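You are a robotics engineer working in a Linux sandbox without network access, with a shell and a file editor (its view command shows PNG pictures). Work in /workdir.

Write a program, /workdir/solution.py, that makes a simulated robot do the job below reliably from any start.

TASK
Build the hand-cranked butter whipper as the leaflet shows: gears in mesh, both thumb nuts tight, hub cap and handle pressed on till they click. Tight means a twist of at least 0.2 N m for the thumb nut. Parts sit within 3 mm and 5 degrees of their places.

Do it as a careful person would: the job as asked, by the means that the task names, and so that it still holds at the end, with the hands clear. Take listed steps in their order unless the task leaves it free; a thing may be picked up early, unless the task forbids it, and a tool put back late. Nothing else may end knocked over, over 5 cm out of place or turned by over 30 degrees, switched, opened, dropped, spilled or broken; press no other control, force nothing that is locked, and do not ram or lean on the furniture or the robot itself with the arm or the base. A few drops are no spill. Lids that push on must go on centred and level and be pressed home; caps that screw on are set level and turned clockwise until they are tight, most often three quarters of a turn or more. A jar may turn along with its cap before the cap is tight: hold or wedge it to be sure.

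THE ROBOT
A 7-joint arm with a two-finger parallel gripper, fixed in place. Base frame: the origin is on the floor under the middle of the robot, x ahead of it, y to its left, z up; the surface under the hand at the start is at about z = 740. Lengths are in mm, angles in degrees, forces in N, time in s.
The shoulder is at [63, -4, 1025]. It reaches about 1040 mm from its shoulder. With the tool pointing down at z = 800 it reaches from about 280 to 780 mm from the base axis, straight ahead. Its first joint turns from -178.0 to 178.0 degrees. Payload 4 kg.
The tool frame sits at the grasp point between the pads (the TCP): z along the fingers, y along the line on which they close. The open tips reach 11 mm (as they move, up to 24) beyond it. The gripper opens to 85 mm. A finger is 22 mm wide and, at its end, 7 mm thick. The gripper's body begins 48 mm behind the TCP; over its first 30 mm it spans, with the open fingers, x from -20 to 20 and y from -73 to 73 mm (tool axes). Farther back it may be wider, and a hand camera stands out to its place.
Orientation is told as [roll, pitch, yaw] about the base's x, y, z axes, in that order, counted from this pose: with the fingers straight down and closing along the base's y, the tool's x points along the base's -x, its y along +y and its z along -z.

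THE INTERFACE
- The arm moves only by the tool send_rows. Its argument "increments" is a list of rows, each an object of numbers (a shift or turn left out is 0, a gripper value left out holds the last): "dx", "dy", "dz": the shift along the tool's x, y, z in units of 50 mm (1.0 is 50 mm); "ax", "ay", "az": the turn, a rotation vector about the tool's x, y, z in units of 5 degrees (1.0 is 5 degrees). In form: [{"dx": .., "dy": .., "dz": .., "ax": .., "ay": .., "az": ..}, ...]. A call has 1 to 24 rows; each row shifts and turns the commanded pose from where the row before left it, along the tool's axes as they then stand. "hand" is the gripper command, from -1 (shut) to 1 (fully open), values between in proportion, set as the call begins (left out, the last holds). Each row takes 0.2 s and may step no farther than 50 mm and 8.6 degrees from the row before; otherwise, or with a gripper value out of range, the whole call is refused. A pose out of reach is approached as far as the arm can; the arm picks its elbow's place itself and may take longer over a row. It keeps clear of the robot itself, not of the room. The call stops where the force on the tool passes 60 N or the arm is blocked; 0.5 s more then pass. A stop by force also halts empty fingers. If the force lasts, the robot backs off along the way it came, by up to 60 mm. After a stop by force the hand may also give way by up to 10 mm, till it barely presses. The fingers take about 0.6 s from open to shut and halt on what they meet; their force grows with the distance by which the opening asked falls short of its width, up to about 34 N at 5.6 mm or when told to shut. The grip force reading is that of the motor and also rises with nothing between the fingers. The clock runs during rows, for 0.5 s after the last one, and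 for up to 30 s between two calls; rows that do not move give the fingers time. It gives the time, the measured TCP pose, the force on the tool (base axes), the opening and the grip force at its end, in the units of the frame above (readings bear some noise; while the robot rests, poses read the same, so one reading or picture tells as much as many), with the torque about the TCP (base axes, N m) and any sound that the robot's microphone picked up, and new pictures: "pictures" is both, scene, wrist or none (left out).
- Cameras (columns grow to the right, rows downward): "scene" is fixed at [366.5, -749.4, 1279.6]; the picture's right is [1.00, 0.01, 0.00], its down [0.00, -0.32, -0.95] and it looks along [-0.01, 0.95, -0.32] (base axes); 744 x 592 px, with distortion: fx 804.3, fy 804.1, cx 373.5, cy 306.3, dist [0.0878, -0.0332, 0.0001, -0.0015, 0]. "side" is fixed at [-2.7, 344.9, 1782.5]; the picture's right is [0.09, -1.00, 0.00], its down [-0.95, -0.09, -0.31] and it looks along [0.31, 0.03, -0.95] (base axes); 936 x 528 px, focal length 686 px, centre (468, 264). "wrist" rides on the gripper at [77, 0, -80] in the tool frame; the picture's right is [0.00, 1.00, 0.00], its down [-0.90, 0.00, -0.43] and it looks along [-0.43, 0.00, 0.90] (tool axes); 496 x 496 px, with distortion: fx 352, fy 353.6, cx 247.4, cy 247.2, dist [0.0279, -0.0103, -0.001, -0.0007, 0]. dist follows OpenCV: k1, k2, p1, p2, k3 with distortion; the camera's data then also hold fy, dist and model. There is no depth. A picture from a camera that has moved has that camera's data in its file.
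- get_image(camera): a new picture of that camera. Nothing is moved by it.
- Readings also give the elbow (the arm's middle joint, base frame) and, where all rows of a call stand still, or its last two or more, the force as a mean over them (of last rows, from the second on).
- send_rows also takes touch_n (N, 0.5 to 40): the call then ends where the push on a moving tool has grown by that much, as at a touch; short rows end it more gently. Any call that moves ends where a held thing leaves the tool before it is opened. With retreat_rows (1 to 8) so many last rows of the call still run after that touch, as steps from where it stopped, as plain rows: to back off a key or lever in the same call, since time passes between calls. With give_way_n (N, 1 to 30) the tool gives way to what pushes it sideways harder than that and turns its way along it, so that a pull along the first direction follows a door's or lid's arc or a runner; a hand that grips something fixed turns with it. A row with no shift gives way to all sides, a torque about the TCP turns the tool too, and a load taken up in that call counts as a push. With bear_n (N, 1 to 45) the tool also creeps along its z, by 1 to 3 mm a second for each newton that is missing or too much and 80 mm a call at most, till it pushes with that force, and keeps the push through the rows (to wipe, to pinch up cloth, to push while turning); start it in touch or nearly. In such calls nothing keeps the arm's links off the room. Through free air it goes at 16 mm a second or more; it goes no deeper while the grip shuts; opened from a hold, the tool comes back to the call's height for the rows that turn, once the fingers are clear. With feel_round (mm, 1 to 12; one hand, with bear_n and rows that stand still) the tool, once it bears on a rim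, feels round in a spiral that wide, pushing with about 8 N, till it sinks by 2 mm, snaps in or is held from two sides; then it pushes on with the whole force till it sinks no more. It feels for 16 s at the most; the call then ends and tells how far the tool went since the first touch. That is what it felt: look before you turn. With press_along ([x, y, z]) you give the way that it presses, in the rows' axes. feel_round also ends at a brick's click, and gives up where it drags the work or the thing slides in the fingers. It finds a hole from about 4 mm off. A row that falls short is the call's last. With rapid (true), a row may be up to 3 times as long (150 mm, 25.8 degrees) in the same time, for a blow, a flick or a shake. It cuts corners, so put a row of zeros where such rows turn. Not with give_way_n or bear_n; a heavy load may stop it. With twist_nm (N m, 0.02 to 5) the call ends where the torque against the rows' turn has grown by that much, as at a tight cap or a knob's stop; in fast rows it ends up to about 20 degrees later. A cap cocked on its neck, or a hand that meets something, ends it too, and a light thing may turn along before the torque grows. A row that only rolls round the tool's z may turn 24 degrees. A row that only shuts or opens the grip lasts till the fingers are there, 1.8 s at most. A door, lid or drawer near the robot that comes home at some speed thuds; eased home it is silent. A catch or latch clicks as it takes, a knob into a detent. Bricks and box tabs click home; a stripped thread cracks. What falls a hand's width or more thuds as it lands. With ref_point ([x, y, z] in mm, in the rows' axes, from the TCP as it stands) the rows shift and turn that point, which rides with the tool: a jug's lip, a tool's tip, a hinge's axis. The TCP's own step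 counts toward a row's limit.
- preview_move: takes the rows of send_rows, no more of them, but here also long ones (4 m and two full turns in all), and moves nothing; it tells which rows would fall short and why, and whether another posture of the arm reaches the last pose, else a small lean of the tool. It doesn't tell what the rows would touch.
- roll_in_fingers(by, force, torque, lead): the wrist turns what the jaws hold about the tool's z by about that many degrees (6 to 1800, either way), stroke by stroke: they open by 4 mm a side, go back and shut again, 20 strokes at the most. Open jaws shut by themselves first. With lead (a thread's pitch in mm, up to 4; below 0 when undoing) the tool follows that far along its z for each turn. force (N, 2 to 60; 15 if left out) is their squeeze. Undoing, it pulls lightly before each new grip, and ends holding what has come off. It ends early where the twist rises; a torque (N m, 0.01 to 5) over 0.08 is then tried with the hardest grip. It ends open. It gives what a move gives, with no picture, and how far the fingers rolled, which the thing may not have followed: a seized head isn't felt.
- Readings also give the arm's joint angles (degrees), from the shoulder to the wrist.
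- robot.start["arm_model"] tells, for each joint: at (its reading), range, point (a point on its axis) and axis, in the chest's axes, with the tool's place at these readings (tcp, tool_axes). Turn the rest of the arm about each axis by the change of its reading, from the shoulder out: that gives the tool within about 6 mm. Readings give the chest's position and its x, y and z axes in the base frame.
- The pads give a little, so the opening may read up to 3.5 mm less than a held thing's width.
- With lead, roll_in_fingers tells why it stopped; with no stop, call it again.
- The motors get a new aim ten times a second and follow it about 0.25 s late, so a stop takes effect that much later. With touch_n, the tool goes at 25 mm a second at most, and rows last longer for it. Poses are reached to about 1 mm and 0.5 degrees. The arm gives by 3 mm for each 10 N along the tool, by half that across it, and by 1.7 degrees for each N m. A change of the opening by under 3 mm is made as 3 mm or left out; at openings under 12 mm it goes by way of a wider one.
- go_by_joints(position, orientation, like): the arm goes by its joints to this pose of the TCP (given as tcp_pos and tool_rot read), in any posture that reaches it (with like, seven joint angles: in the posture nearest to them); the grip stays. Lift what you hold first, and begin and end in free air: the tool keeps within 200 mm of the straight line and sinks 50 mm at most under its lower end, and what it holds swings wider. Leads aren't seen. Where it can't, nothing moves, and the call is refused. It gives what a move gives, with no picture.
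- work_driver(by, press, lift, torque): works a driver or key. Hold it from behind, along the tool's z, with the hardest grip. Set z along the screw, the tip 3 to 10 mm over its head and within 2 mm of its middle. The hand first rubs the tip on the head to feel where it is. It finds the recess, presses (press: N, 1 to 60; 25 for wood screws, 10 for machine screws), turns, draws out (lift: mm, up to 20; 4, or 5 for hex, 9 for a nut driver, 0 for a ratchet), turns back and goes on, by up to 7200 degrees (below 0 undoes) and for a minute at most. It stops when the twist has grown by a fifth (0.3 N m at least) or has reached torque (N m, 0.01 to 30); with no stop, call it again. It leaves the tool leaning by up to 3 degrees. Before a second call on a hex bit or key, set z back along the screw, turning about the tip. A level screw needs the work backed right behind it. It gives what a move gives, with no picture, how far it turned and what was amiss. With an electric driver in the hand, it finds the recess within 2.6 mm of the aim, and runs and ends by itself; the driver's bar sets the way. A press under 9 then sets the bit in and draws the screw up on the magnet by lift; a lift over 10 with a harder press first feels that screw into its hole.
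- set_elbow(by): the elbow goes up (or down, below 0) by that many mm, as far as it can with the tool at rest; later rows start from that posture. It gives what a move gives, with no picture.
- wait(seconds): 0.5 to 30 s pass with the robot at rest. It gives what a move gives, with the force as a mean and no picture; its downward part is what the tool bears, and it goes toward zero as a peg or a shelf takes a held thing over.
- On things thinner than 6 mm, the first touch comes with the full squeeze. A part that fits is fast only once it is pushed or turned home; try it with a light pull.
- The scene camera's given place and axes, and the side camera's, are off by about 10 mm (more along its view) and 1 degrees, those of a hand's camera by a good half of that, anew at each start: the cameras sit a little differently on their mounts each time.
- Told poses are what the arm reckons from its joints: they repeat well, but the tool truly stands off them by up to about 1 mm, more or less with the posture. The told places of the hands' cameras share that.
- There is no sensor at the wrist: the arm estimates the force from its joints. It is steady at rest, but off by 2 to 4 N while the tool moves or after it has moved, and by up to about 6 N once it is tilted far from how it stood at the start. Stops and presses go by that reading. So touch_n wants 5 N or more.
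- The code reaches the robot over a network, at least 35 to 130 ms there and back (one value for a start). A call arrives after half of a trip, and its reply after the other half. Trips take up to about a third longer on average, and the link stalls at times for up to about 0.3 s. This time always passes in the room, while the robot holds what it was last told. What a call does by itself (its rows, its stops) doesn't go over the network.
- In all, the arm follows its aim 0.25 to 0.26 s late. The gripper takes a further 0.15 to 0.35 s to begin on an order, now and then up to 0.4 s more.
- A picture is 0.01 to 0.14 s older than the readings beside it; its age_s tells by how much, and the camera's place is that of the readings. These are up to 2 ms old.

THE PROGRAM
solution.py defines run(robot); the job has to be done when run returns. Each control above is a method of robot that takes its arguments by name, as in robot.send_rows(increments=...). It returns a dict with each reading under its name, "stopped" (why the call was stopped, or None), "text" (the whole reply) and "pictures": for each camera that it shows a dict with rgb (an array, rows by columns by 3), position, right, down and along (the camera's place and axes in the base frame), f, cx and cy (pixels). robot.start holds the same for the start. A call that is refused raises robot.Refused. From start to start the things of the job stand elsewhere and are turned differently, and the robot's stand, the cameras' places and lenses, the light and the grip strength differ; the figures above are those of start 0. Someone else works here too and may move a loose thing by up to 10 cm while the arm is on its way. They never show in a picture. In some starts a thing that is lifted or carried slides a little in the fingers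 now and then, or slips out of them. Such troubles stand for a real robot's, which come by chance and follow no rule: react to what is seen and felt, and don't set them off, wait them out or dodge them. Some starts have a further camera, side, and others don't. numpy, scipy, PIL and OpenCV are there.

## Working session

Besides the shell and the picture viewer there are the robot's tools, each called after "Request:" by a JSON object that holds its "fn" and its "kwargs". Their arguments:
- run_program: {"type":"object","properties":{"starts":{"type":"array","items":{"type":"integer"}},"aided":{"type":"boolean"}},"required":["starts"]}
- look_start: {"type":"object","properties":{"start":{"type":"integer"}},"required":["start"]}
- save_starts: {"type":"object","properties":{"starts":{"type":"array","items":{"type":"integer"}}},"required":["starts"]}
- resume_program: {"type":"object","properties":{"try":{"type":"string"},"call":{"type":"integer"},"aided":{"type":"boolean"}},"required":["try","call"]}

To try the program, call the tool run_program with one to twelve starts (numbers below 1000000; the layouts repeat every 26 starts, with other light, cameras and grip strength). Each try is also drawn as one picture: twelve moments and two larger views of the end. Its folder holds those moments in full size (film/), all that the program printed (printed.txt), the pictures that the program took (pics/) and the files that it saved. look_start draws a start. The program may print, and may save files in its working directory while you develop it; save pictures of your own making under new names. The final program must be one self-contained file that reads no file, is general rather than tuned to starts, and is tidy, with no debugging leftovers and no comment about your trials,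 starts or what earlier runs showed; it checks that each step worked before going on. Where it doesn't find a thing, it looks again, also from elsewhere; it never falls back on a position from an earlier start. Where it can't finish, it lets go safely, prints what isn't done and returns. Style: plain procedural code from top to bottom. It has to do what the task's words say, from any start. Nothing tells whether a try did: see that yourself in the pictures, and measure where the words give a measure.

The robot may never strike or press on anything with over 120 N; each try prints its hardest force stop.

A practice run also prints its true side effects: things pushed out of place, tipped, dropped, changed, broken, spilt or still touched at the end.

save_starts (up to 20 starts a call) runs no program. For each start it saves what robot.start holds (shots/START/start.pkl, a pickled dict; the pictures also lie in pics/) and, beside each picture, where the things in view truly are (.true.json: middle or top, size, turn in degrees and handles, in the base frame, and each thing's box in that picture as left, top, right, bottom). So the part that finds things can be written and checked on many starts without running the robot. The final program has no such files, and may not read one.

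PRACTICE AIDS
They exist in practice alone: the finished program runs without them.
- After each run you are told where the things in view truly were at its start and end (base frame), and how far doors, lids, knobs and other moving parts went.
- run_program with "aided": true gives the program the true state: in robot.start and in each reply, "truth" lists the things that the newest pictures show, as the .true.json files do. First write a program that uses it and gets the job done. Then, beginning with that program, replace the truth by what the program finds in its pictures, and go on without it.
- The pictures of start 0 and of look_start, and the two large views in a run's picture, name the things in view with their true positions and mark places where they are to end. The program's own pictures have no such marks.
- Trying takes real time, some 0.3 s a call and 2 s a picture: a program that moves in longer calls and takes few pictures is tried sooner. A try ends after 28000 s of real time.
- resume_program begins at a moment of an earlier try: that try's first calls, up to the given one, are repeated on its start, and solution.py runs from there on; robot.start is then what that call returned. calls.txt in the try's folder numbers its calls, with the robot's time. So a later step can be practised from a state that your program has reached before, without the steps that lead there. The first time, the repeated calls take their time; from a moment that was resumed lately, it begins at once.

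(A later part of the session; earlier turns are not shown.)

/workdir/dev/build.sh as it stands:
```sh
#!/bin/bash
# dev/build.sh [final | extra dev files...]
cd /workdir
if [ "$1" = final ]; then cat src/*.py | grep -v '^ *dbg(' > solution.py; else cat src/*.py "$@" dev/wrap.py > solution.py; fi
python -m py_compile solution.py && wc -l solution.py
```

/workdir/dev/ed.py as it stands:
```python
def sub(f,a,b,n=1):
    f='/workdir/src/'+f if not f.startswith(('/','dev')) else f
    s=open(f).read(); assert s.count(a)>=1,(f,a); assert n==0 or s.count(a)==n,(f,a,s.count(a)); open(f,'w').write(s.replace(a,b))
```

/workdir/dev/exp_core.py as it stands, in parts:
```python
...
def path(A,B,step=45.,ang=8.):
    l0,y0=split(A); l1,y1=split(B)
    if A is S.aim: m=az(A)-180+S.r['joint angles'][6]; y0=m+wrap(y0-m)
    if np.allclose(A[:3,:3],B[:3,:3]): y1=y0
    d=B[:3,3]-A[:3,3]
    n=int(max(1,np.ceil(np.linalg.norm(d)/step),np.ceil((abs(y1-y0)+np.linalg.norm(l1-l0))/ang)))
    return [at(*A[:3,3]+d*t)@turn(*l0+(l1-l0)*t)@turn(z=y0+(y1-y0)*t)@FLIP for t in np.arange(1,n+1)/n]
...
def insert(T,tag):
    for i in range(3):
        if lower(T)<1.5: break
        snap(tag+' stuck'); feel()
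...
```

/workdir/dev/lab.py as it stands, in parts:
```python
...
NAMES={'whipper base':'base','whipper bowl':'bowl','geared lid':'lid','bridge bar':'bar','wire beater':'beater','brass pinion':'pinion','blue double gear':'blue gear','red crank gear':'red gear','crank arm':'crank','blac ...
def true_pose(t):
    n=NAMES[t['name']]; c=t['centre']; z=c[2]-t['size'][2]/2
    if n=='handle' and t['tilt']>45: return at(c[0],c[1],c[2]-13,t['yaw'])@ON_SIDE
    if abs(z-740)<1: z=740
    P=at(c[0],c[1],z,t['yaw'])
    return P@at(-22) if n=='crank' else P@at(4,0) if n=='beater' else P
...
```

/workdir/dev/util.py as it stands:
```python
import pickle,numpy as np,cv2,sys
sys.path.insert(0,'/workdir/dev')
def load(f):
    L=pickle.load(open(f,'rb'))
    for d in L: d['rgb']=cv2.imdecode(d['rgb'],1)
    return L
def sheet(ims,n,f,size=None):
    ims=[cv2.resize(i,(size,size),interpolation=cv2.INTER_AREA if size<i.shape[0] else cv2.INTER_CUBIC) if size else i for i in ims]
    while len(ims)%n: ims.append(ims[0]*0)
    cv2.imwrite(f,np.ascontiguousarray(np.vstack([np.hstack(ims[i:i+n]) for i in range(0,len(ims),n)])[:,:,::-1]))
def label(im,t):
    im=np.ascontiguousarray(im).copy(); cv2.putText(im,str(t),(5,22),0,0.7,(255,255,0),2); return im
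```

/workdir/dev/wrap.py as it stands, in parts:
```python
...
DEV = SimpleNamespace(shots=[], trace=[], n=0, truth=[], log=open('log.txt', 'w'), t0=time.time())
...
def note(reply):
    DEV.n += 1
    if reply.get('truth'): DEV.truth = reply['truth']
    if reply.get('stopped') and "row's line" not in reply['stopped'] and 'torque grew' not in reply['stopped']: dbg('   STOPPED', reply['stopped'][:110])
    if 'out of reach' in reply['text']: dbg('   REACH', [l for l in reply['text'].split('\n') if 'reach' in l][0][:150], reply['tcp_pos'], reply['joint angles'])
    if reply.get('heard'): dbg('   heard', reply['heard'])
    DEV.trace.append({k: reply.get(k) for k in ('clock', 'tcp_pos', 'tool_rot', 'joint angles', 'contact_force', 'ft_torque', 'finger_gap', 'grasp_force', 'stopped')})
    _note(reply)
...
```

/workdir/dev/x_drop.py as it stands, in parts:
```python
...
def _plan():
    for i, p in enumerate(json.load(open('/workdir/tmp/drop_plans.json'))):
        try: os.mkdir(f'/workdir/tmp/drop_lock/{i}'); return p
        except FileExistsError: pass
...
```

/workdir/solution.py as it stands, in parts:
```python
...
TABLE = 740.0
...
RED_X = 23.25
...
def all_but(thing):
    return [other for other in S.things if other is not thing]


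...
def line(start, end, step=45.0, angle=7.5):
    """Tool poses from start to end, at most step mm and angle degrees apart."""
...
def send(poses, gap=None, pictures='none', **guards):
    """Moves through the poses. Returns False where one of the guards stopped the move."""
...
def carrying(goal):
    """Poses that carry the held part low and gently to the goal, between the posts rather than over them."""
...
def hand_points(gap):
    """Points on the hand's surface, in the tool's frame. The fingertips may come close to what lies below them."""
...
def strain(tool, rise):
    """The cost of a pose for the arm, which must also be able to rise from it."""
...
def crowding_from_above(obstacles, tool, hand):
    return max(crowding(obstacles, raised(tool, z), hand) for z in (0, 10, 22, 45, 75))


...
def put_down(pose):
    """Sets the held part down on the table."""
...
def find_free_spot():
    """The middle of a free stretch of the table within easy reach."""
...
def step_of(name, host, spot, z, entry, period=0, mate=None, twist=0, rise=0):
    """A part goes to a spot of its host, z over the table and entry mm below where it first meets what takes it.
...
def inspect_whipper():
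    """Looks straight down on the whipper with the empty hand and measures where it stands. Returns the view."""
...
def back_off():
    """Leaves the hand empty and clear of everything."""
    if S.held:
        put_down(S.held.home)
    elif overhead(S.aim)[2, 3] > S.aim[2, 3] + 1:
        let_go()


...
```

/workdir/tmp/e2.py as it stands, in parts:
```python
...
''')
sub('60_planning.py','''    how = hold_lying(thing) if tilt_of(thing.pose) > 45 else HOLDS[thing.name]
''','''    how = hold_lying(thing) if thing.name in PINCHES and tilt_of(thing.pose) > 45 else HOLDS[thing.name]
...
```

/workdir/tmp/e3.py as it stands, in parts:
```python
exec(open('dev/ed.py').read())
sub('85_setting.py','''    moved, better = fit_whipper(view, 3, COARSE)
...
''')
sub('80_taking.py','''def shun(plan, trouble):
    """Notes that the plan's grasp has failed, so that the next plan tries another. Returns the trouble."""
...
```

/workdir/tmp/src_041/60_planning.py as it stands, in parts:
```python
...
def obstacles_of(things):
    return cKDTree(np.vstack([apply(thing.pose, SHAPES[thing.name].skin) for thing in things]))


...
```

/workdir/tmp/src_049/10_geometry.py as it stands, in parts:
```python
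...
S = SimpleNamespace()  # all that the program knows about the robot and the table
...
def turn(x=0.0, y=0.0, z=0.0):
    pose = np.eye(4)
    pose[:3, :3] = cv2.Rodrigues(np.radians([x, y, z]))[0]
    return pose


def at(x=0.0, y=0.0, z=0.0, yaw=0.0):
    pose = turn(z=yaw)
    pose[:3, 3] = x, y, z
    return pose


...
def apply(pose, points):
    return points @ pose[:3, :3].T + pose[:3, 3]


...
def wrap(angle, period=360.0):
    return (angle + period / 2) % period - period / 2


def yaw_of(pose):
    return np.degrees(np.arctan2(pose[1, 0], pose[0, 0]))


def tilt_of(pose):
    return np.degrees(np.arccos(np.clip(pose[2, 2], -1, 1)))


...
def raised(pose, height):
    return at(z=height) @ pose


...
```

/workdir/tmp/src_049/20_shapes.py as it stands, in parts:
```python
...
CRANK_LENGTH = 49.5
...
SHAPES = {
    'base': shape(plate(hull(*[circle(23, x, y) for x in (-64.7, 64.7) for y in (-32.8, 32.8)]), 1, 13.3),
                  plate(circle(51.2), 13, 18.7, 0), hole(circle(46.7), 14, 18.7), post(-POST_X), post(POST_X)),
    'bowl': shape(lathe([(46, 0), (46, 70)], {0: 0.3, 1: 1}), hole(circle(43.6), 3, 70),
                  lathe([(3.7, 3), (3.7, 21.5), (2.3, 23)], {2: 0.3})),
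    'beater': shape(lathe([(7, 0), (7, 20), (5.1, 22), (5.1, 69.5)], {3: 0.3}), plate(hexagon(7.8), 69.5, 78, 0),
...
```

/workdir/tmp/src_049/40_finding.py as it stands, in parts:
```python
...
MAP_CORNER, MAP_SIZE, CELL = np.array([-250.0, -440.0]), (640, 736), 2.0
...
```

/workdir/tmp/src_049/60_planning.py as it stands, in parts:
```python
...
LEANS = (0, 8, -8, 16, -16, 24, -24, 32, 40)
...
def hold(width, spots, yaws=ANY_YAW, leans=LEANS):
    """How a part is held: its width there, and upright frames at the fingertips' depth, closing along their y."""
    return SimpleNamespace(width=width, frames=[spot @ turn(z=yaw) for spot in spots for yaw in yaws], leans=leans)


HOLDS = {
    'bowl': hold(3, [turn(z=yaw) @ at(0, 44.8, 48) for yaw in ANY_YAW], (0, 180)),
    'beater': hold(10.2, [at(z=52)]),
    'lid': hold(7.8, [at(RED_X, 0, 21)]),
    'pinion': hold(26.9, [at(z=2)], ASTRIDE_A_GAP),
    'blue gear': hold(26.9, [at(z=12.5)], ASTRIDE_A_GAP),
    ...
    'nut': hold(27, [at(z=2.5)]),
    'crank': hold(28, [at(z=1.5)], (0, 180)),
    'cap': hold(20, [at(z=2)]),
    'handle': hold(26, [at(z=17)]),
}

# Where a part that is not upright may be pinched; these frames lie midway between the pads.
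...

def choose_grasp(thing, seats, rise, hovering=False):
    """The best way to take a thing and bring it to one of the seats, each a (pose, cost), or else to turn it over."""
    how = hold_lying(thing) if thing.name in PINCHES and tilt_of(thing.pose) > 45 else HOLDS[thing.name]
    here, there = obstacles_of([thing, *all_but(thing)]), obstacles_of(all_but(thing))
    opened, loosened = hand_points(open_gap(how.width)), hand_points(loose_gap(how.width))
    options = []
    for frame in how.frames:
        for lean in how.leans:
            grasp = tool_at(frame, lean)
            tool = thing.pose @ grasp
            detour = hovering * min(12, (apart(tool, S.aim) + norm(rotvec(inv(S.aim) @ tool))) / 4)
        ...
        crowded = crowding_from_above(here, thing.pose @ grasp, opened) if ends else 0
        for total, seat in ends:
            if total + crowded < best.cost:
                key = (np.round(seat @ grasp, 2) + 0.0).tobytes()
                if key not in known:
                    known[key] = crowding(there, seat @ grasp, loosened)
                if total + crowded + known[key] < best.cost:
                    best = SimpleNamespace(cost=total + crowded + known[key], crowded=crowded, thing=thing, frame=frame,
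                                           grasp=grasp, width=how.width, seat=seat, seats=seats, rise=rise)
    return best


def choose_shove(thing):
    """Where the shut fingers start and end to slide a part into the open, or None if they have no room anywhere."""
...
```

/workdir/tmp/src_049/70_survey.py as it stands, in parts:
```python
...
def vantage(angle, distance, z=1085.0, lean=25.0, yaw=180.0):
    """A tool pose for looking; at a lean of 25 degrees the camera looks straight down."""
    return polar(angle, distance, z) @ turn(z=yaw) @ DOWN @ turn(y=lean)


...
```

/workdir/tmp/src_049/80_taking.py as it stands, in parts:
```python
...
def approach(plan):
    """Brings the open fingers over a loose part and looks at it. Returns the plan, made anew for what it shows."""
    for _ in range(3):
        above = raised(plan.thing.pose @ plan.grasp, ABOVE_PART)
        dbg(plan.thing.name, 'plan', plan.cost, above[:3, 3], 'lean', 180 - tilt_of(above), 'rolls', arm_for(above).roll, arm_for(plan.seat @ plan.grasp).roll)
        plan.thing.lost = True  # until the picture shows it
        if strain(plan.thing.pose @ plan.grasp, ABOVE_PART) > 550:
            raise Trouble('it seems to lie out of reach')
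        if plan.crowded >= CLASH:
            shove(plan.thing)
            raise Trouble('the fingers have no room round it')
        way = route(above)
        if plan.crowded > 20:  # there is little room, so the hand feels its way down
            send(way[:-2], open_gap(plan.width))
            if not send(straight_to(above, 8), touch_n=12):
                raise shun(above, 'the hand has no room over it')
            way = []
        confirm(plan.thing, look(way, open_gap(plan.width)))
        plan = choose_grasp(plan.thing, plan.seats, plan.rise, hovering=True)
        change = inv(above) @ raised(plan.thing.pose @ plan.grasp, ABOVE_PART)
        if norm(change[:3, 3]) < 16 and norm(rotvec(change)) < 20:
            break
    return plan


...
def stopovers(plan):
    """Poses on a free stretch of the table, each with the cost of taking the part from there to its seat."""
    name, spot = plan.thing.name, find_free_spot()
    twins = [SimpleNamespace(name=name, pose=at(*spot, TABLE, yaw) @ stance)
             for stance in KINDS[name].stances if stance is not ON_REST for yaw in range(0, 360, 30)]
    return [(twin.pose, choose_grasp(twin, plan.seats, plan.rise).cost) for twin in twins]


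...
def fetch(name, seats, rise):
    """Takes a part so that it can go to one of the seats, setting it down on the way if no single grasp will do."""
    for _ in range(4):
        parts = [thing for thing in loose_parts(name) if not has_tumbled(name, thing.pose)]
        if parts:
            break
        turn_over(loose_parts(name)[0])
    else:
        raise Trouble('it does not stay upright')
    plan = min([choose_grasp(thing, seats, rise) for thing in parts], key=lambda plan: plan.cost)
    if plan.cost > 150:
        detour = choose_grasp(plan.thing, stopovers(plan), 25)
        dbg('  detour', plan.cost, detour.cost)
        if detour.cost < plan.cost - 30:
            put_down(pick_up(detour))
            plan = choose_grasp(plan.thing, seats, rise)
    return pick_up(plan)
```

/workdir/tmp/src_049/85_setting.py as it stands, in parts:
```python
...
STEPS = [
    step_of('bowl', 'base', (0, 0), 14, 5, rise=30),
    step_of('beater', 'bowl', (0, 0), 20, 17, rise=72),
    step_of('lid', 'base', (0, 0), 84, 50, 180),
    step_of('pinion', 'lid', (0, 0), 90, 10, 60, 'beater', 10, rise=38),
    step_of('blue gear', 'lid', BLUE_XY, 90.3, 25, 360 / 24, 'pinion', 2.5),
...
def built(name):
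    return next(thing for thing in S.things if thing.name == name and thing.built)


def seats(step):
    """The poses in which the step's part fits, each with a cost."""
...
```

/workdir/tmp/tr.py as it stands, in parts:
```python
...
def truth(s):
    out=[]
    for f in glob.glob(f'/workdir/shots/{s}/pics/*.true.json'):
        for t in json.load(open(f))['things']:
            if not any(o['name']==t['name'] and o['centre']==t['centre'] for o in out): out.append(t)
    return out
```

```bash
cd /workdir && for f in $(ls -d runs/0{1,2,3,4}*/ ); do [ -f $f/log.txt ] && grep -h -A6 "crank plan" $f/log.txt | awk '/crank plan/{for(i=1;i<=NF;i++) if($i=="lean") l=$(i+1)} /grip .* gap/{print l, $NF; exit}'; done | sort -n | awk '{k=int($1+0.5); n[k]++; s[k]=s[k]" "$2} END{for(k in n) print k, n[k], substr(s[k],1,120)}' | sort -n; grep -l "did not close" runs/*/printed.txt | while read f; do echo $f $(grep "did not close" $f | sort | uniq -c); done | tail -20
```

```text
0 23  27.9 27.9 27.9 27.9 27.9 27.9 27.9 28.0 28.0 28.0 28.0 28.0 28.0 28.1 28.1 28.1 28.1 28.1 28.1 28.1 28.1 28.1 28.2
8 17  27.9 27.9 27.9 27.9 27.9 27.9 28.0 28.0 28.0 28.1 28.1 28.1 28.1 28.1 28.1 28.1 28.1
16 3  28.1 28.1 28.2
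24 2  28.1 28.2
30 1  70.9
32 1  28.1
runs/031_start79/printed.txt 1 lid: the fingers did not close on it
runs/039_start154/printed.txt 6 nut: the fingers did not close on the nut
runs/040_start160/printed.txt 1 lid: the fingers did not close on it
runs/040_start162/printed.txt 5 crank: the fingers did not close on it
runs/042_start301/printed.txt 5 lid: the fingers did not close on it
runs/043_start316/printed.txt 1 pinion: the fingers did not close on it
runs/049_start257/printed.txt 1 crank: the fingers did not close on it
```

```bash
cd /workdir && cat > tmp/c1.py <<'E'
exec(open('/workdir/dev/lab.py').read())
sys.path.insert(0,'/workdir/tmp'); from tr import truth
def dbg(*a): print(*a)
def setup(s,upto,base=None):
    T=[(NAMES[t['name']],true_pose(t)) for t in truth(s) if t['name'] in NAMES]
    S.things=[SimpleNamespace(name=n,pose=p@at(0,-90,2) if n=='leaflet' else p,built=n=='base',lost=False) for n,p in T]; S.held=None
    S.base=built('base'); S.foreign=cKDTree([[0,0,0]]); S.aim=vantage(0,400); S.free_table=np.ones(MAP_SIZE[::-1],bool); S.shunned=[]
    if base is not None: S.base.pose=base
    for st in STEPS[:upto]:
        L=[t for t in S.things if t.name==st.name and not t.built]
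        th=L[0] if L else SimpleNamespace(name=st.name,lost=False)
        if not L: S.things.append(th)
        th.pose=min(seats(st),key=lambda x:x[1]+abs(wrap(yaw_of(x[0])-yaw_of(S.base.pose)))/1000)[0]; th.built=True
        if st.name=='lid' and abs(wrap(yaw_of(th.pose)-yaw_of(S.base.pose)))>90: S.base.pose=S.base.pose@turn(z=180)
        if st.name=='nut': th.pose=raised(th.pose,-7.3)
def show(p):
    tool=p.thing.pose@p.grasp
    return 'cost %.0f crowded %.0f lean %.0f width %.0f'%(p.cost,p.crowded,180-tilt_of(tool),p.width)
if __name__=='__main__':
    setup(257%26,11,at(365,458,740,38))
    c=[t for t in S.things if t.name=='crank'][0]; c.pose=at(409,360,740,3)@at(-22); st=STEPS[11]
    p=choose_grasp(c,seats(st),st.rise); print(show(p))
    d=choose_grasp(c,stopovers(p),25); print('detour',show(d)); print(choose_shove(c))
    S.shunned=[c.pose@p.grasp]
    p=choose_grasp(c,seats(st),st.rise); print(show(p))
    d=choose_grasp(c,stopovers(p),25); print('detour',show(d))
E
time python tmp/c1.py
```

```text
cost 260 crowded 257 lean 8 width 28
  free spot [604. 134.] 100.0
detour cost 275 crowded 209 lean 40 width 28
  shove -119.96561625048369 [ 16.45 -95.96  27.21] [ -47.13 -109.47   27.21] 0.0
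(array([[  0.64,   0.77,   0.  , 437.04],
       [  0.77,  -0.64,   0.  , 392.51],
       [  0.  ,   0.  ,  -1.  , 767.21],
       [  0.  ,   0.  ,   0.  ,   1.  ]]), array([[  0.64,   0.77,   0.  , 395.26],
       [  0.77,  -0.64,   0.  , 342.72],
       [  0.  ,   0.  ,  -1.  , 767.21],
       [  0.  ,   0.  ,   0.  ,   1.  ]]))
cost 272 crowded 262 lean 24 width 28
  free spot [604. 134.] 100.0
detour cost 275 crowded 209 lean 40 width 28
real	0m15.634s
user	0m15.526s
sys	0m0.205s
```

```bash
cd /workdir && grep -n "'base': shape" -A3 src/20_shapes.py | cut -c1-160; python - <<'E'
exec(open('dev/ed.py').read())
sub('60_planning.py',"""    'crank': hold(28, [at(z=1.5)], (0, 180)),
    'cap': hold(20, [at(z=2)]),
    'handle': hold(26, [at(z=17)]),
}
""","""    'crank': hold(28, [at(z=1.5)], (0, 180), LEANS[:8]),
    'cap': hold(20, [at(z=2)]),
    'handle': hold(26, [at(z=17)]),
}

# Holds that serve only to bring a part out into the open.
SPARE_HOLDS = {'crank': hold(7.8, [at(CRANK_LENGTH, 0, 12.5)])}
""")
sub('60_planning.py',"def choose_grasp(thing, seats, rise, hovering=False):","def choose_grasp(thing, seats, rise, holds=HOLDS, hovering=False):")
sub('60_planning.py',"> 45 else HOLDS[thing.name]","> 45 else holds[thing.name]")
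sub('60_planning.py',"seat=seat, seats=seats, rise=rise)","seat=seat, seats=seats, rise=rise, holds=holds)")
sub('80_taking.py',"choose_grasp(plan.thing, plan.seats, plan.rise, hovering=True)","choose_grasp(plan.thing, plan.seats, plan.rise, plan.holds, hovering=True)")
sub('80_taking.py',"""        detour = choose_grasp(plan.thing, stopovers(plan), 25)
""","""        stops = stopovers(plan)
        detours = [choose_grasp(plan.thing, stops, 25, holds) for holds in (HOLDS, SPARE_HOLDS) if name in holds]
        detour = min(detours, key=lambda plan: plan.cost)
""")
E
cat > tmp/c2.py <<'E'
__name__='x'
exec(open('/workdir/tmp/c1.py').read())
def dbg(*a): pass
import random
random.seed(int(sys.argv[1]))
for k in range(7):
    s=random.randrange(26); setup(s,11)
    c=[t for t in S.things if t.name=='crank'][0]; st=STEPS[11]
    tree=obstacles_of([t for t in S.things if t is not c])
    while True:
        p=S.base.pose@at(random.uniform(-140,140),random.uniform(-120,120),0,random.uniform(0,360))
        sk=apply(p,SHAPES['crank'].skin[::10]); d=tree.query(sk)[0].min()
        rel=apply(inv(S.base.pose),sk)
        if 1<d<15 and not ((abs(rel[:,0])<80)&(abs(rel[:,1])<55)).any() and obstacles_of([S.base]).query(sk)[0].min()<16: break
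    if k==0 and sys.argv[1]=='0': setup(257%26,11,at(365,458,740,38)); c=[t for t in S.things if t.name=='crank'][0]; p=at(409,360,740,3)@at(-22)
    c.pose=p; t0=time.time()
    pl=choose_grasp(c,seats(st),st.rise); txt=show(pl)
    if pl.cost>150:
        stops=stopovers(pl); txt+=' | '+show(choose_grasp(c,stops,25))+' | '+show(choose_grasp(c,stops,25,SPARE_HOLDS))
    r=inv(S.base.pose)@p
    print(s,r[:2,3].round(),round(yaw_of(r)),txt,'%.0fs'%(time.time()-t0),flush=True)
E
nproc; for i in 0 1 2 3; do OMP_NUM_THREADS=1 timeout 100 python tmp/c2.py $i > tmp/c2_$i.txt 2>&1 & done; wait; cat tmp/c2_?.txt
```

```text
130:    'base': shape(plate(hull(*[circle(23, x, y) for x in (-64.7, 64.7) for y in (-32.8, 32.8)]), 1, 13.3),
131-                  plate(circle(51.2), 13, 18.7, 0), hole(circle(46.7), 14, 18.7), post(-POST_X), post(POST_X)),
132-    'bowl': shape(lathe([(46, 0), (46, 70)], {0: 0.3, 1: 1}), hole(circle(43.6), 3, 70),
133-                  lathe([(3.7, 3), (3.7, 21.5), (2.3, 23)], {2: 0.3})),
2
12 [-44. -92.] -35 cost 260 crowded 257 lean 8 width 28 | cost 278 crowded 222 lean 32 width 28 | cost 15 crowded 4 lean 8 width 8 13s
24 [-113.   72.] -5 cost 11 crowded 8 lean 0 width 28 0s
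17 [-67.  73.] -162 cost 270 crowded 264 lean 0 width 28 | cost 290 crowded 264 lean 0 width 28 | cost 19 crowded 5 lean 8 width 8 18s
0 [-78.  73.] 51 cost 267 crowded 264 lean 8 width 28 | cost 287 crowded 264 lean 8 width 28 | cost 15 crowded 4 lean 8 width 8 13s
17 [98. 95.] -148 cost 13 crowded 8 lean 0 width 28 1s
13 [36. 83.] 87 cost 16 crowded 9 lean 16 width 28 1s
23 [  29. -102.] 45 cost 15 crowded 9 lean 16 width 28 0s
4 [19. 73.] 23 cost 281 crowded 270 lean 8 width 28 | cost 301 crowded 270 lean 8 width 28 | cost 18 crowded 4 lean 8 width 8 12s
3 [-76. 107.] -35 cost 15 crowded 8 lean 0 width 28 1s
0 [107.  45.] -11 cost 28 crowded 16 lean 24 width 28 2s
23 [ 40. -75.] -3 cost 272 crowded 270 lean 8 width 28 | cost 293 crowded 270 lean 8 width 28 | cost 14 crowded 4 lean 8 width 8 12s
9 [-106.  -40.] -100 cost 990 crowded 265 lean 8 width 28 | cost 330 crowded 270 lean 32 width 28 | cost 23 crowded 7 lean 16 width 8 8s
22 [115. -74.] 102 cost 12 crowded 8 lean 0 width 28 1s
15 [-24. -78.] -162 cost 279 crowded 267 lean 8 width 28 | cost 296 crowded 267 lean 8 width 28 | cost 20 crowded 4 lean 16 width 8 12s
1 [104. -33.] -25 cost 30 crowded 11 lean 32 width 28 2s
12 [-102.  -56.] -63 cost 266 crowded 264 lean 0 width 28 | cost 286 crowded 264 lean 0 width 28 | cost 15 crowded 4 lean 8 width 8 12s
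1 [-39. -79.] -118 cost 256 crowded 245 lean 0 width 28 | cost 273 crowded 245 lean 0 width 28 | cost 21 crowded 9 lean 0 width 8 11s
2 [52. 81.] 9 cost 271 crowded 263 lean 16 width 28 | cost 292 crowded 265 lean 0 width 28 | cost 19 crowded 5 lean 8 width 8 18s
25 [130.  55.] 156 cost 36 crowded 9 lean 16 width 28 0s
16 [-134.   22.] -43 cost 20 crowded 13 lean 8 width 28 1s
16 [-107.  -32.] -111 cost 267 crowded 263 lean 0 width 28 | cost 287 crowded 263 lean 0 width 28 | cost 17 crowded 5 lean 8 width 8 10s
7 [78. 78.] 97 cost 23 crowded 9 lean 16 width 28 1s
19 [-16. 105.] -44 cost 12 crowded 8 lean 8 width 28 1s
3 [-105.   -4.] -130 cost 273 crowded 267 lean 0 width 28 | cost 293 crowded 267 lean 0 width 28 | cost 19 crowded 4 lean 8 width 8 17s
15 [-98. -49.] -83 cost 268 crowded 264 lean 8 width 28 | cost 287 crowded 261 lean 16 width 28 | cost 16 crowded 5 lean 8 width 8 14s
3 [ 31. -83.] 15 cost 272 crowded 265 lean 16 width 28 | cost 293 crowded 265 lean 16 width 28 | cost 22 crowded 4 lean 16 width 8 16s
10 [-78.  73.] 86 cost 33 crowded 22 lean 16 width 28 0s
5 [-45.  79.] 31 cost 912 crowded 270 lean 16 width 28 | cost 881 crowded 265 lean 24 width 28 | cost 276 crowded 253 lean 8 width 8 6s
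```

```bash
cd /workdir && cat > dev/x_crank.py <<'E'


# ================================================================ DEV ONLY: the crank is let fall beside the base
import os, random, json
def _plan():
    for i, p in enumerate(json.load(open('/workdir/tmp/drop_plans.json'))):
        try: os.mkdir(f'/workdir/tmp/drop_lock/{i}'); return p
        except FileExistsError: pass
PLAN = _plan()
class Done(Exception): pass
if PLAN.get('nospare'): SPARE_HOLDS.clear()
FAKE = step_of('crank', 'base', (RED_X, 0), 138.5, 19, 60)
_build0, _set_on0 = build, set_on
def build(step):
    if step.name in ('bowl', 'lid'): _build0(step if step.name == 'bowl' else step)
    if step.name == 'crank':
        for spot in PLAN['spots'] + [None]:
            S.spot = spot
            try: _build0(FAKE)
            except Done: pass
            back_off(); inspect_whipper()
def set_on(step, seat):
    if step is not FAKE: return _set_on0(step, seat)
    thing = S.held
    if S.spot is None:
        put_down(at(*find_free_spot(), TABLE, yaw_of(thing.pose))); raise Done
    tree, hand = obstacles_of(all_but(thing)), hand_points(thing.gap + 8)
    x, y, yaw = S.spot; options = []
    for sx, sy in ((1, 1), (-1, -1), (1, -1), (-1, 1)):
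        pose = S.base.pose @ at(sx * x, sy * y, 0, np.degrees(np.arctan2(sy * np.sin(np.radians(yaw)), sx * np.cos(np.radians(yaw)))))
        for z in range(3, 140, 6):
            tool = raised(pose, z) @ inv(thing.grip)
            if crowding_from_above(tree, tool, hand) < 12: break
        options.append((strain(tool, 40) + z / 10, tool, z))
    _, tool, z = min(options, key=lambda o: o[0])
    send(carrying(raised(tool, 30))); send(line(S.aim, tool, 10))
    send([S.aim], thing.gap + 8); thing.pose, thing.lost, S.held = S.tool @ thing.grip, True, None
    T = S.robot.get_image(camera='scene').get('truth') or []
    dbg('DROP from', z, (inv(S.base.pose) @ thing.pose)[:3, 3], 'shot', len(DEV.shots), 'truth',
        [(apply(inv(S.base.pose), np.array(t['centre'])).round(), round(wrap(t['yaw'] - yaw_of(S.base.pose))), t.get('tilt', 0)) for t in T if NAMES.get(t['name']) == step.name])
    print('dropped from', z)
    raise Done
_lower0 = lower
def lower(goal, force=6.0, beyond=3.0):
    left = _lower0(goal, force, beyond); dbg('    lower', force, 'left', left, S.reply['stopped'], S.reply['contact_force']); return left
E
grep -n "NAMES" dev/wrap.py | head -2
python - <<'E'
import json
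A=[(-44,-92,-35),(40,-78,-3),(-104,-30,-120)]; B=[(-39,-80,-118),(-72,76,-170),(19,76,23)]; C=[(-105,-4,-135),(52,83,9),(-78,75,51)]
json.dump([dict(spots=A[:2],nospare=1),dict(spots=A),dict(spots=B),dict(spots=C),dict(spots=A[::-1]),dict(spots=B[::-1])],open('tmp/drop_plans.json','w'))
E
rm -rf tmp/drop_lock/*; dev/build.sh dev/x_crank.py; python -m py_compile solution.py
```

```text
7:NAMES={'whipper base':'base','whipper bowl':'bowl','geared lid':'lid','bridge bar':'bar','wire beater':'beater','brass pinion':'pinion','blue double gear':'blue gear','red crank gear':'red gear','crank arm':'crank','black spacer sleeve':'sleeve','thumb nut':'nut','black hub cap':'cap','wooden crank handle':'handle','whipper leaflet':'leaflet'}
1979 solution.py
```

Request:
{"fn": "run_program", "kwargs": {"starts": [361,348,349,350,351,352], "aided": true}}

```text
start 361: the program ran to its end; ended at 637 s after 227 calls; force stops 0; side effects: none; picture: runs/050_start361/film.png
truly, at the start (base frame, mm): whipper base middle [366.0, 459.0, 807.0], turned 38.0 degrees; whipper bowl middle [158.0, 495.0, 775.0], turned -54.0 degrees; geared lid middle [151.0, 688.0, 772.0], turned 55.0 degrees; bridge bar middle [690.0, 413.0, 755.0], turned 78.0 degrees; wire beater middle [315.0, 634.0, 780.0], turned -51.0 degrees; brass pinion middle [487.0, 175.0, 745.0], turned -117.0 degrees; blue double gear middle [230.0, 382.0, 751.0], turned -159.0 degrees; red crank gear middle [482.0, 350.0, 767.0], turned 3.0 degrees; crank arm middle [417.0, 298.0, 753.0], turned -28.0 degrees; black spacer sleeve middle [527.0, 116.0, 753.0], turned -32.0 degrees; black spacer sleeve middle [564.0, 145.0, 753.0], turned -71.0 degrees; thumb nut middle [713.0, 244.0, 746.0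], turned -94.0 degrees; thumb nut middle [631.0, 209.0, 746.0], turned -53.0 degrees; black hub cap middle [576.0, 249.0, 746.0], turned 147.0 degrees; wooden crank handle middle [413.0, 597.0, 753.0], turned -103.0 degrees; copper onion dome middle [612.0, 81.0, 780.0], turned -45.0 degrees
truly, at the end (base frame, mm): whipper base middle [368.0, 460.0, 807.0], turned 40.0 degrees; whipper bowl middle [368.0, 460.0, 789.0], turned -84.0 degrees; geared lid middle [368.0, 460.0, 844.0], turned 40.0 degrees; bridge bar middle [690.0, 413.0, 755.0], turned 78.0 degrees; wire beater middle [315.0, 634.0, 780.0], turned -51.0 degrees; brass pinion middle [487.0, 175.0, 745.0], turned -117.0 degrees; blue double gear middle [230.0, 382.0, 751.0], turned -159.0 degrees; red crank gear middle [482.0, 350.0, 767.0], turned 3.0 degrees; crank arm middle [439.0, 391.0, 753.0], turned 15.0 degrees; black spacer sleeve middle [527.0, 116.0, 753.0], turned -32.0 degrees; black spacer sleeve middle [564.0, 145.0, 753.0], turned -71.0 degrees; thumb nut middle [713.0, 244.0, 746.0], turned -94.0 degrees; thumb nut middle [631.0, 209.0, 746.0], turned -53.0 degrees; black hub cap middle [576.0, 249.0, 746.0], turned 147.0 degrees; wooden crank handle middle [413.0, 597.0, 753.0], turned -103.0 degrees; lid rest middle [151.0, 688.0, 746.0], turned -35.0 degrees
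dropped from 39
crank: the fingers have no room round it
crank: the fingers have no room round it
crank: the fingers have no room round it
crank: the fingers have no room round it
dropped from 57
crank: the fingers have no room round it
crank: the fingers have no room round it
crank: the fingers have no room round it
crank: the fingers have no room round it
crank: the fingers have no room round it
Stopped (the crank is nowhere to be seen). Not done: crank, cap, handle
calls 225 pics 145 real 1083 clock 637.1

start 348: the program ran to its end; ended at 447 s after 168 calls; force stops 0; side effects: none; picture: runs/050_start348/film.png
truly, at the start (base frame, mm): whipper base middle [276.0, 556.0, 807.0], turned 129.0 degrees; whipper bowl middle [76.0, 611.0, 775.0], turned 41.0 degrees; geared lid middle [-35.0, 770.0, 770.0], turned -170.0 degrees; bridge bar middle [354.0, 407.0, 755.0], turned 33.0 degrees; wire beater middle [392.0, 623.0, 780.0], turned 150.0 degrees; brass pinion middle [447.0, 312.0, 745.0], turned 45.0 degrees; blue double gear middle [195.0, 690.0, 751.0], turned -47.0 degrees; red crank gear middle [518.0, 455.0, 767.0], turned -87.0 degrees; crank arm middle [162.0, 480.0, 753.0], turned -80.0 degrees; black spacer sleeve middle [225.0, 416.0, 753.0], turned -52.0 degrees; black spacer sleeve middle [294.0, 680.0, 753.0], turned 134.0 degrees; thumb nut middle [476.0, 377.0, 746.0], turned 31.0 degrees; thumb nut middle [439.0, 232.0, 746.0], turned 126.0 degrees; black hub cap middle [384.0, 281.0, 746.0], turned -17.0 degrees; wooden crank handle middle [538.0, 336.0, 753.0], turned 10.0 degrees; bar rest middle [354.0, 407.0, 746.0], turned -57.0 degrees
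truly, at the end (base frame, mm): whipper base middle [276.0, 556.0, 807.0], turned 129.0 degrees; whipper bowl middle [277.0, 556.0, 789.0], turned 59.0 degrees; geared lid middle [276.0, 556.0, 844.0], turned 129.0 degrees; bridge bar middle [354.0, 406.0, 755.0], turned 33.0 degrees; wire beater middle [392.0, 623.0, 780.0], turned 150.0 degrees; brass pinion middle [447.0, 312.0, 745.0], turned 45.0 degrees; blue double gear middle [195.0, 690.0, 751.0], turned -47.0 degrees; red crank gear middle [518.0, 455.0, 767.0], turned -87.0 degrees; crank arm middle [57.0, 597.0, 753.0], turned -151.0 degrees; black spacer sleeve middle [225.0, 416.0, 753.0], turned -52.0 degrees; black spacer sleeve middle [294.0, 680.0, 753.0], turned 134.0 degrees; thumb nut middle [476.0, 377.0, 746.0], turned 31.0 degrees; thumb nut middle [439.0, 232.0, 746.0], turned 126.0 degrees; black hub cap middle [384.0, 281.0, 746.0], turned -17.0 degrees; wooden crank handle middle [538.0, 336.0, 753.0], turned 10.0 degrees; bar rest middle [354.0, 406.0, 746.0], turned -57.0 degrees
bowl: it slipped out of the fingers
dropped from 39
dropped from 33
dropped from 21
calls 165 pics 94 real 774 clock 446.9

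start 349: the program ran to its end; ended at 362 s after 131 calls; force stops 0; side effects: none; picture: runs/050_start349/film.png
truly, at the start (base frame, mm): whipper base middle [334.0, 494.0, 807.0], turned -44.0 degrees; whipper bowl middle [54.0, 541.0, 775.0], turned -94.0 degrees; geared lid middle [153.0, 776.0, 772.0], turned 60.0 degrees; bridge bar middle [630.0, 446.0, 755.0], turned 36.0 degrees; wire beater middle [268.0, 646.0, 780.0], turned -68.0 degrees; brass pinion middle [439.0, 248.0, 745.0], turned 75.0 degrees; blue double gear middle [464.0, 537.0, 751.0], turned -59.0 degrees; red crank gear middle [482.0, 373.0, 767.0], turned 99.0 degrees; crank arm middle [179.0, 606.0, 753.0], turned -23.0 degrees; black spacer sleeve middle [258.0, 391.0, 753.0], turned -47.0 degrees; black spacer sleeve middle [270.0, 321.0, 753.0], turned 21.0 degrees; thumb nut middle [307.0, 385.0, 746.0], turned 47.0 degrees; thumb nut middle [574.0, 304.0, 746.0], turned 112.0 degrees; black hub cap middle [399.0, 296.0, 746.0], turned 122.0 degrees; wooden crank handle middle [703.0, 342.0, 753.0], turned 9.0 degrees; copper onion dome middle [576.0, 117.0, 780.0], turned -45.0 degrees
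truly, at the end (base frame, mm): whipper base middle [334.0, 494.0, 807.0], turned -44.0 degrees; whipper bowl middle [333.0, 495.0, 789.0], turned -107.0 degrees; geared lid middle [334.0, 495.0, 844.0], turned -44.0 degrees; bridge bar middle [630.0, 446.0, 755.0], turned 36.0 degrees; wire beater middle [268.0, 646.0, 780.0], turned -68.0 degrees; brass pinion middle [439.0, 248.0, 745.0], turned 75.0 degrees; blue double gear middle [464.0, 537.0, 751.0], turned -59.0 degrees; red crank gear middle [482.0, 373.0, 767.0], turned 99.0 degrees; crank arm middle [335.0, 406.0, 752.0], turned -35.0 degrees; black spacer sleeve middle [258.0, 391.0, 753.0], turned -47.0 degrees; black spacer sleeve middle [270.0, 321.0, 753.0], turned 21.0 degrees; thumb nut middle [307.0, 384.0, 746.0], turned 47.0 degrees; thumb nut middle [574.0, 304.0, 746.0], turned 112.0 degrees; black hub cap middle [399.0, 296.0, 746.0], turned 122.0 degrees; wooden crank handle middle [703.0, 342.0, 753.0], turned 9.0 degrees; lid rest middle [154.0, 776.0, 746.0], turned -30.0 degrees
crank: it slipped out of the fingers
dropped from 39
dropped from 57
Stopped (the crank is nowhere to be seen). Not done: crank, cap, handle
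calls 129 pics 86 real 623 clock 361.6

start 350: the program ran to its end; ended at 252 s after 92 calls; force stops 0; side effects: none; picture: runs/050_start350/film.png
truly, at the start (base frame, mm): whipper base middle [500.0, 375.0, 807.0], turned -90.0 degrees; whipper bowl middle [358.0, 608.0, 775.0], turned -101.0 degrees; geared lid middle [541.0, 701.0, 772.0], turned 135.0 degrees; bridge bar middle [532.0, 143.0, 755.0], turned -5.0 degrees; wire beater middle [541.0, 534.0, 780.0], turned 105.0 degrees; brass pinion middle [583.0, 43.0, 745.0], turned 156.0 degrees; blue double gear middle [405.0, 511.0, 751.0], turned -180.0 degrees; red crank gear middle [612.0, 216.0, 767.0], turned 179.0 degrees; crank arm middle [369.0, 242.0, 753.0], turned -78.0 degrees; black spacer sleeve middle [370.0, 387.0, 753.0], turned 36.0 degrees; black spacer sleeve middle [622.0, 308.0, 753.0], turned -50.0 degrees; thumb nut middle [370.0, 152.0, 746.0], turned -17.0 degrees; thumb nut middle [732.0, 111.0, 746.0], turned -157.0 degrees; black hub cap middle [401.0, 102.0, 746.0], turned 68.0 degrees; wooden crank handle middle [370.0, 16.0, 753.0], turned 178.0 degrees; copper onion dome middle [390.0, -75.0, 780.0], turned -90.0 degrees
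truly, at the end (base frame, mm): whipper base middle [500.0, 375.0, 807.0], turned -90.0 degrees; whipper bowl middle [500.0, 376.0, 789.0], turned -101.0 degrees; geared lid middle [500.0, 375.0, 844.0], turned 90.0 degrees; bridge bar middle [532.0, 143.0, 755.0], turned -5.0 degrees; wire beater middle [541.0, 534.0, 780.0], turned 105.0 degrees; brass pinion middle [583.0, 43.0, 745.0], turned 156.0 degrees; blue double gear middle [405.0, 511.0, 751.0], turned -180.0 degrees; red crank gear middle [612.0, 216.0, 767.0], turned 179.0 degrees; crank arm middle [597.0, 320.0, 753.0], turned -23.0 degrees; black spacer sleeve middle [370.0, 387.0, 753.0], turned 36.0 degrees; black spacer sleeve middle [630.0, 293.0, 753.0], turned -60.0 degrees; thumb nut middle [370.0, 152.0, 746.0], turned -17.0 degrees; thumb nut middle [732.0, 111.0, 746.0], turned -157.0 degrees; black hub cap middle [401.0, 102.0, 746.0], turned 68.0 degrees; wooden crank handle middle [370.0, 16.0, 753.0], turned 178.0 degrees
dropped from 15
Stopped (the crank is nowhere to be seen). Not done: crank, cap, handle
calls 91 pics 69 real 479 clock 251.8

start 351: the program ran to its end; ended at 247 s after 91 calls; force stops 0; side effects: none; picture: runs/050_start351/film.png
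truly, at the start (base frame, mm): whipper base middle [336.0, 442.0, 807.0], turned -45.0 degrees; whipper bowl middle [150.0, 454.0, 775.0], turned 143.0 degrees; geared lid middle [181.0, 721.0, 772.0], turned -30.0 degrees; bridge bar middle [560.0, 250.0, 755.0], turned 54.0 degrees; wire beater middle [291.0, 606.0, 780.0], turned -56.0 degrees; brass pinion middle [361.0, 285.0, 745.0], turned -73.0 degrees; blue double gear middle [495.0, 459.0, 751.0], turned -88.0 degrees; red crank gear middle [635.0, 183.0, 767.0], turned -39.0 degrees; crank arm middle [101.0, 604.0, 753.0], turned 158.0 degrees; black spacer sleeve middle [265.0, 382.0, 753.0], turned -166.0 degrees; black spacer sleeve middle [315.0, 224.0, 753.0], turned -85.0 degrees; thumb nut middle [383.0, 533.0, 746.0], turned 91.0 degrees; thumb nut middle [564.0, 368.0, 746.0], turned -150.0 degrees; black hub cap middle [738.0, 336.0, 746.0], turned -113.0 degrees; wooden crank handle middle [452.0, 345.0, 753.0], turned -151.0 degrees; bar rest middle [560.0, 250.0, 746.0], turned -36.0 degrees
truly, at the end (base frame, mm): whipper base middle [336.0, 442.0, 807.0], turned -45.0 degrees; whipper bowl middle [335.0, 442.0, 789.0], turned 159.0 degrees; geared lid middle [336.0, 442.0, 844.0], turned -45.0 degrees; bridge bar middle [560.0, 250.0, 755.0], turned 54.0 degrees; wire beater middle [291.0, 606.0, 780.0], turned -56.0 degrees; brass pinion middle [361.0, 285.0, 745.0], turned -73.0 degrees; blue double gear middle [495.0, 459.0, 751.0], turned -88.0 degrees; red crank gear middle [635.0, 183.0, 767.0], turned -39.0 degrees; crank arm middle [347.0, 538.0, 752.0], turned 131.0 degrees; black spacer sleeve middle [265.0, 382.0, 753.0], turned -166.0 degrees; black spacer sleeve middle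 [315.0, 224.0, 753.0], turned -85.0 degrees; thumb nut middle [387.0, 536.0, 746.0], turned 82.0 degrees; thumb nut middle [564.0, 368.0, 746.0], turned -150.0 degrees; black hub cap middle [738.0, 336.0, 746.0], turned -113.0 degrees; wooden crank handle middle [452.0, 345.0, 753.0], turned -151.0 degrees; lid rest middle [171.0, 714.0, 746.0], turned -34.0 degrees
dropped from 93
Stopped (the crank is nowhere to be seen). Not done: crank, cap, handle
calls 90 pics 69 real 465 clock 246.8

start 352: the program ran to its end; ended at 684 s after 236 calls; force stops 0; side effects: none; picture: runs/050_start352/film.png
truly, at the start (base frame, mm): whipper base middle [443.0, 553.0, 807.0], turned 74.0 degrees; whipper bowl middle [269.0, 644.0, 775.0], turned 44.0 degrees; geared lid middle [127.0, 704.0, 772.0], turned 52.0 degrees; bridge bar middle [639.0, 366.0, 755.0], turned 49.0 degrees; wire beater middle [323.0, 749.0, 780.0], turned -49.0 degrees; brass pinion middle [489.0, 185.0, 745.0], turned 101.0 degrees; blue double gear middle [480.0, 310.0, 751.0], turned -13.0 degrees; red crank gear middle [396.0, 277.0, 767.0], turned -132.0 degrees; crank arm middle [258.0, 455.0, 753.0], turned -6.0 degrees; black spacer sleeve middle [378.0, 429.0, 753.0], turned 174.0 degrees; black spacer sleeve middle [482.0, 403.0, 753.0], turned -59.0 degrees; thumb nut middle [616.0, 265.0, 746.0], turned -47.0 degrees; thumb nut middle [545.0, 269.0, 746.0], turned 8.0 degrees; black hub cap middle [620.0, 476.0, 746.0], turned -134.0 degrees; wooden crank handle middle [567.0, 209.0, 753.0], turned 42.0 degrees; copper onion dome middle [612.0, 152.0, 780.0], turned -45.0 degrees
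truly, at the end (base frame, mm): whipper base middle [443.0, 553.0, 807.0], turned 74.0 degrees; whipper bowl middle [443.0, 553.0, 789.0], turned 31.0 degrees; geared lid middle [443.0, 554.0, 844.0], turned -106.0 degrees; bridge bar middle [639.0, 366.0, 755.0], turned 49.0 degrees; wire beater middle [323.0, 749.0, 780.0], turned -49.0 degrees; brass pinion middle [489.0, 185.0, 745.0], turned 101.0 degrees; blue double gear middle [480.0, 310.0, 751.0], turned -13.0 degrees; red crank gear middle [396.0, 277.0, 767.0], turned -132.0 degrees; crank arm middle [351.0, 508.0, 753.0], turned 107.0 degrees; black spacer sleeve middle [382.0, 401.0, 753.0], turned 180.0 degrees; black spacer sleeve middle [482.0, 403.0, 753.0], turned -59.0 degrees; thumb nut middle [616.0, 265.0, 746.0], turned -47.0 degrees; thumb nut middle [545.0, 269.0, 746.0], turned 8.0 degrees; black hub cap middle [620.0, 476.0, 746.0], turned -134.0 degrees; wooden crank handle middle [567.0, 209.0, 753.0], turned 42.0 degrees; lid rest middle [132.0, 727.0, 746.0], turned -38.0 degrees
dropped from 63
dropped from 9
dropped from 39
crank: it has moved from between the fingers
crank: it has moved from between the fingers
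crank: it has moved from between the fingers
crank: it has moved from between the fingers
Stopped (the crank is nowhere to be seen). Not done: crank, cap, handle
calls 233 pics 167 real 1132 clock 683.8
```

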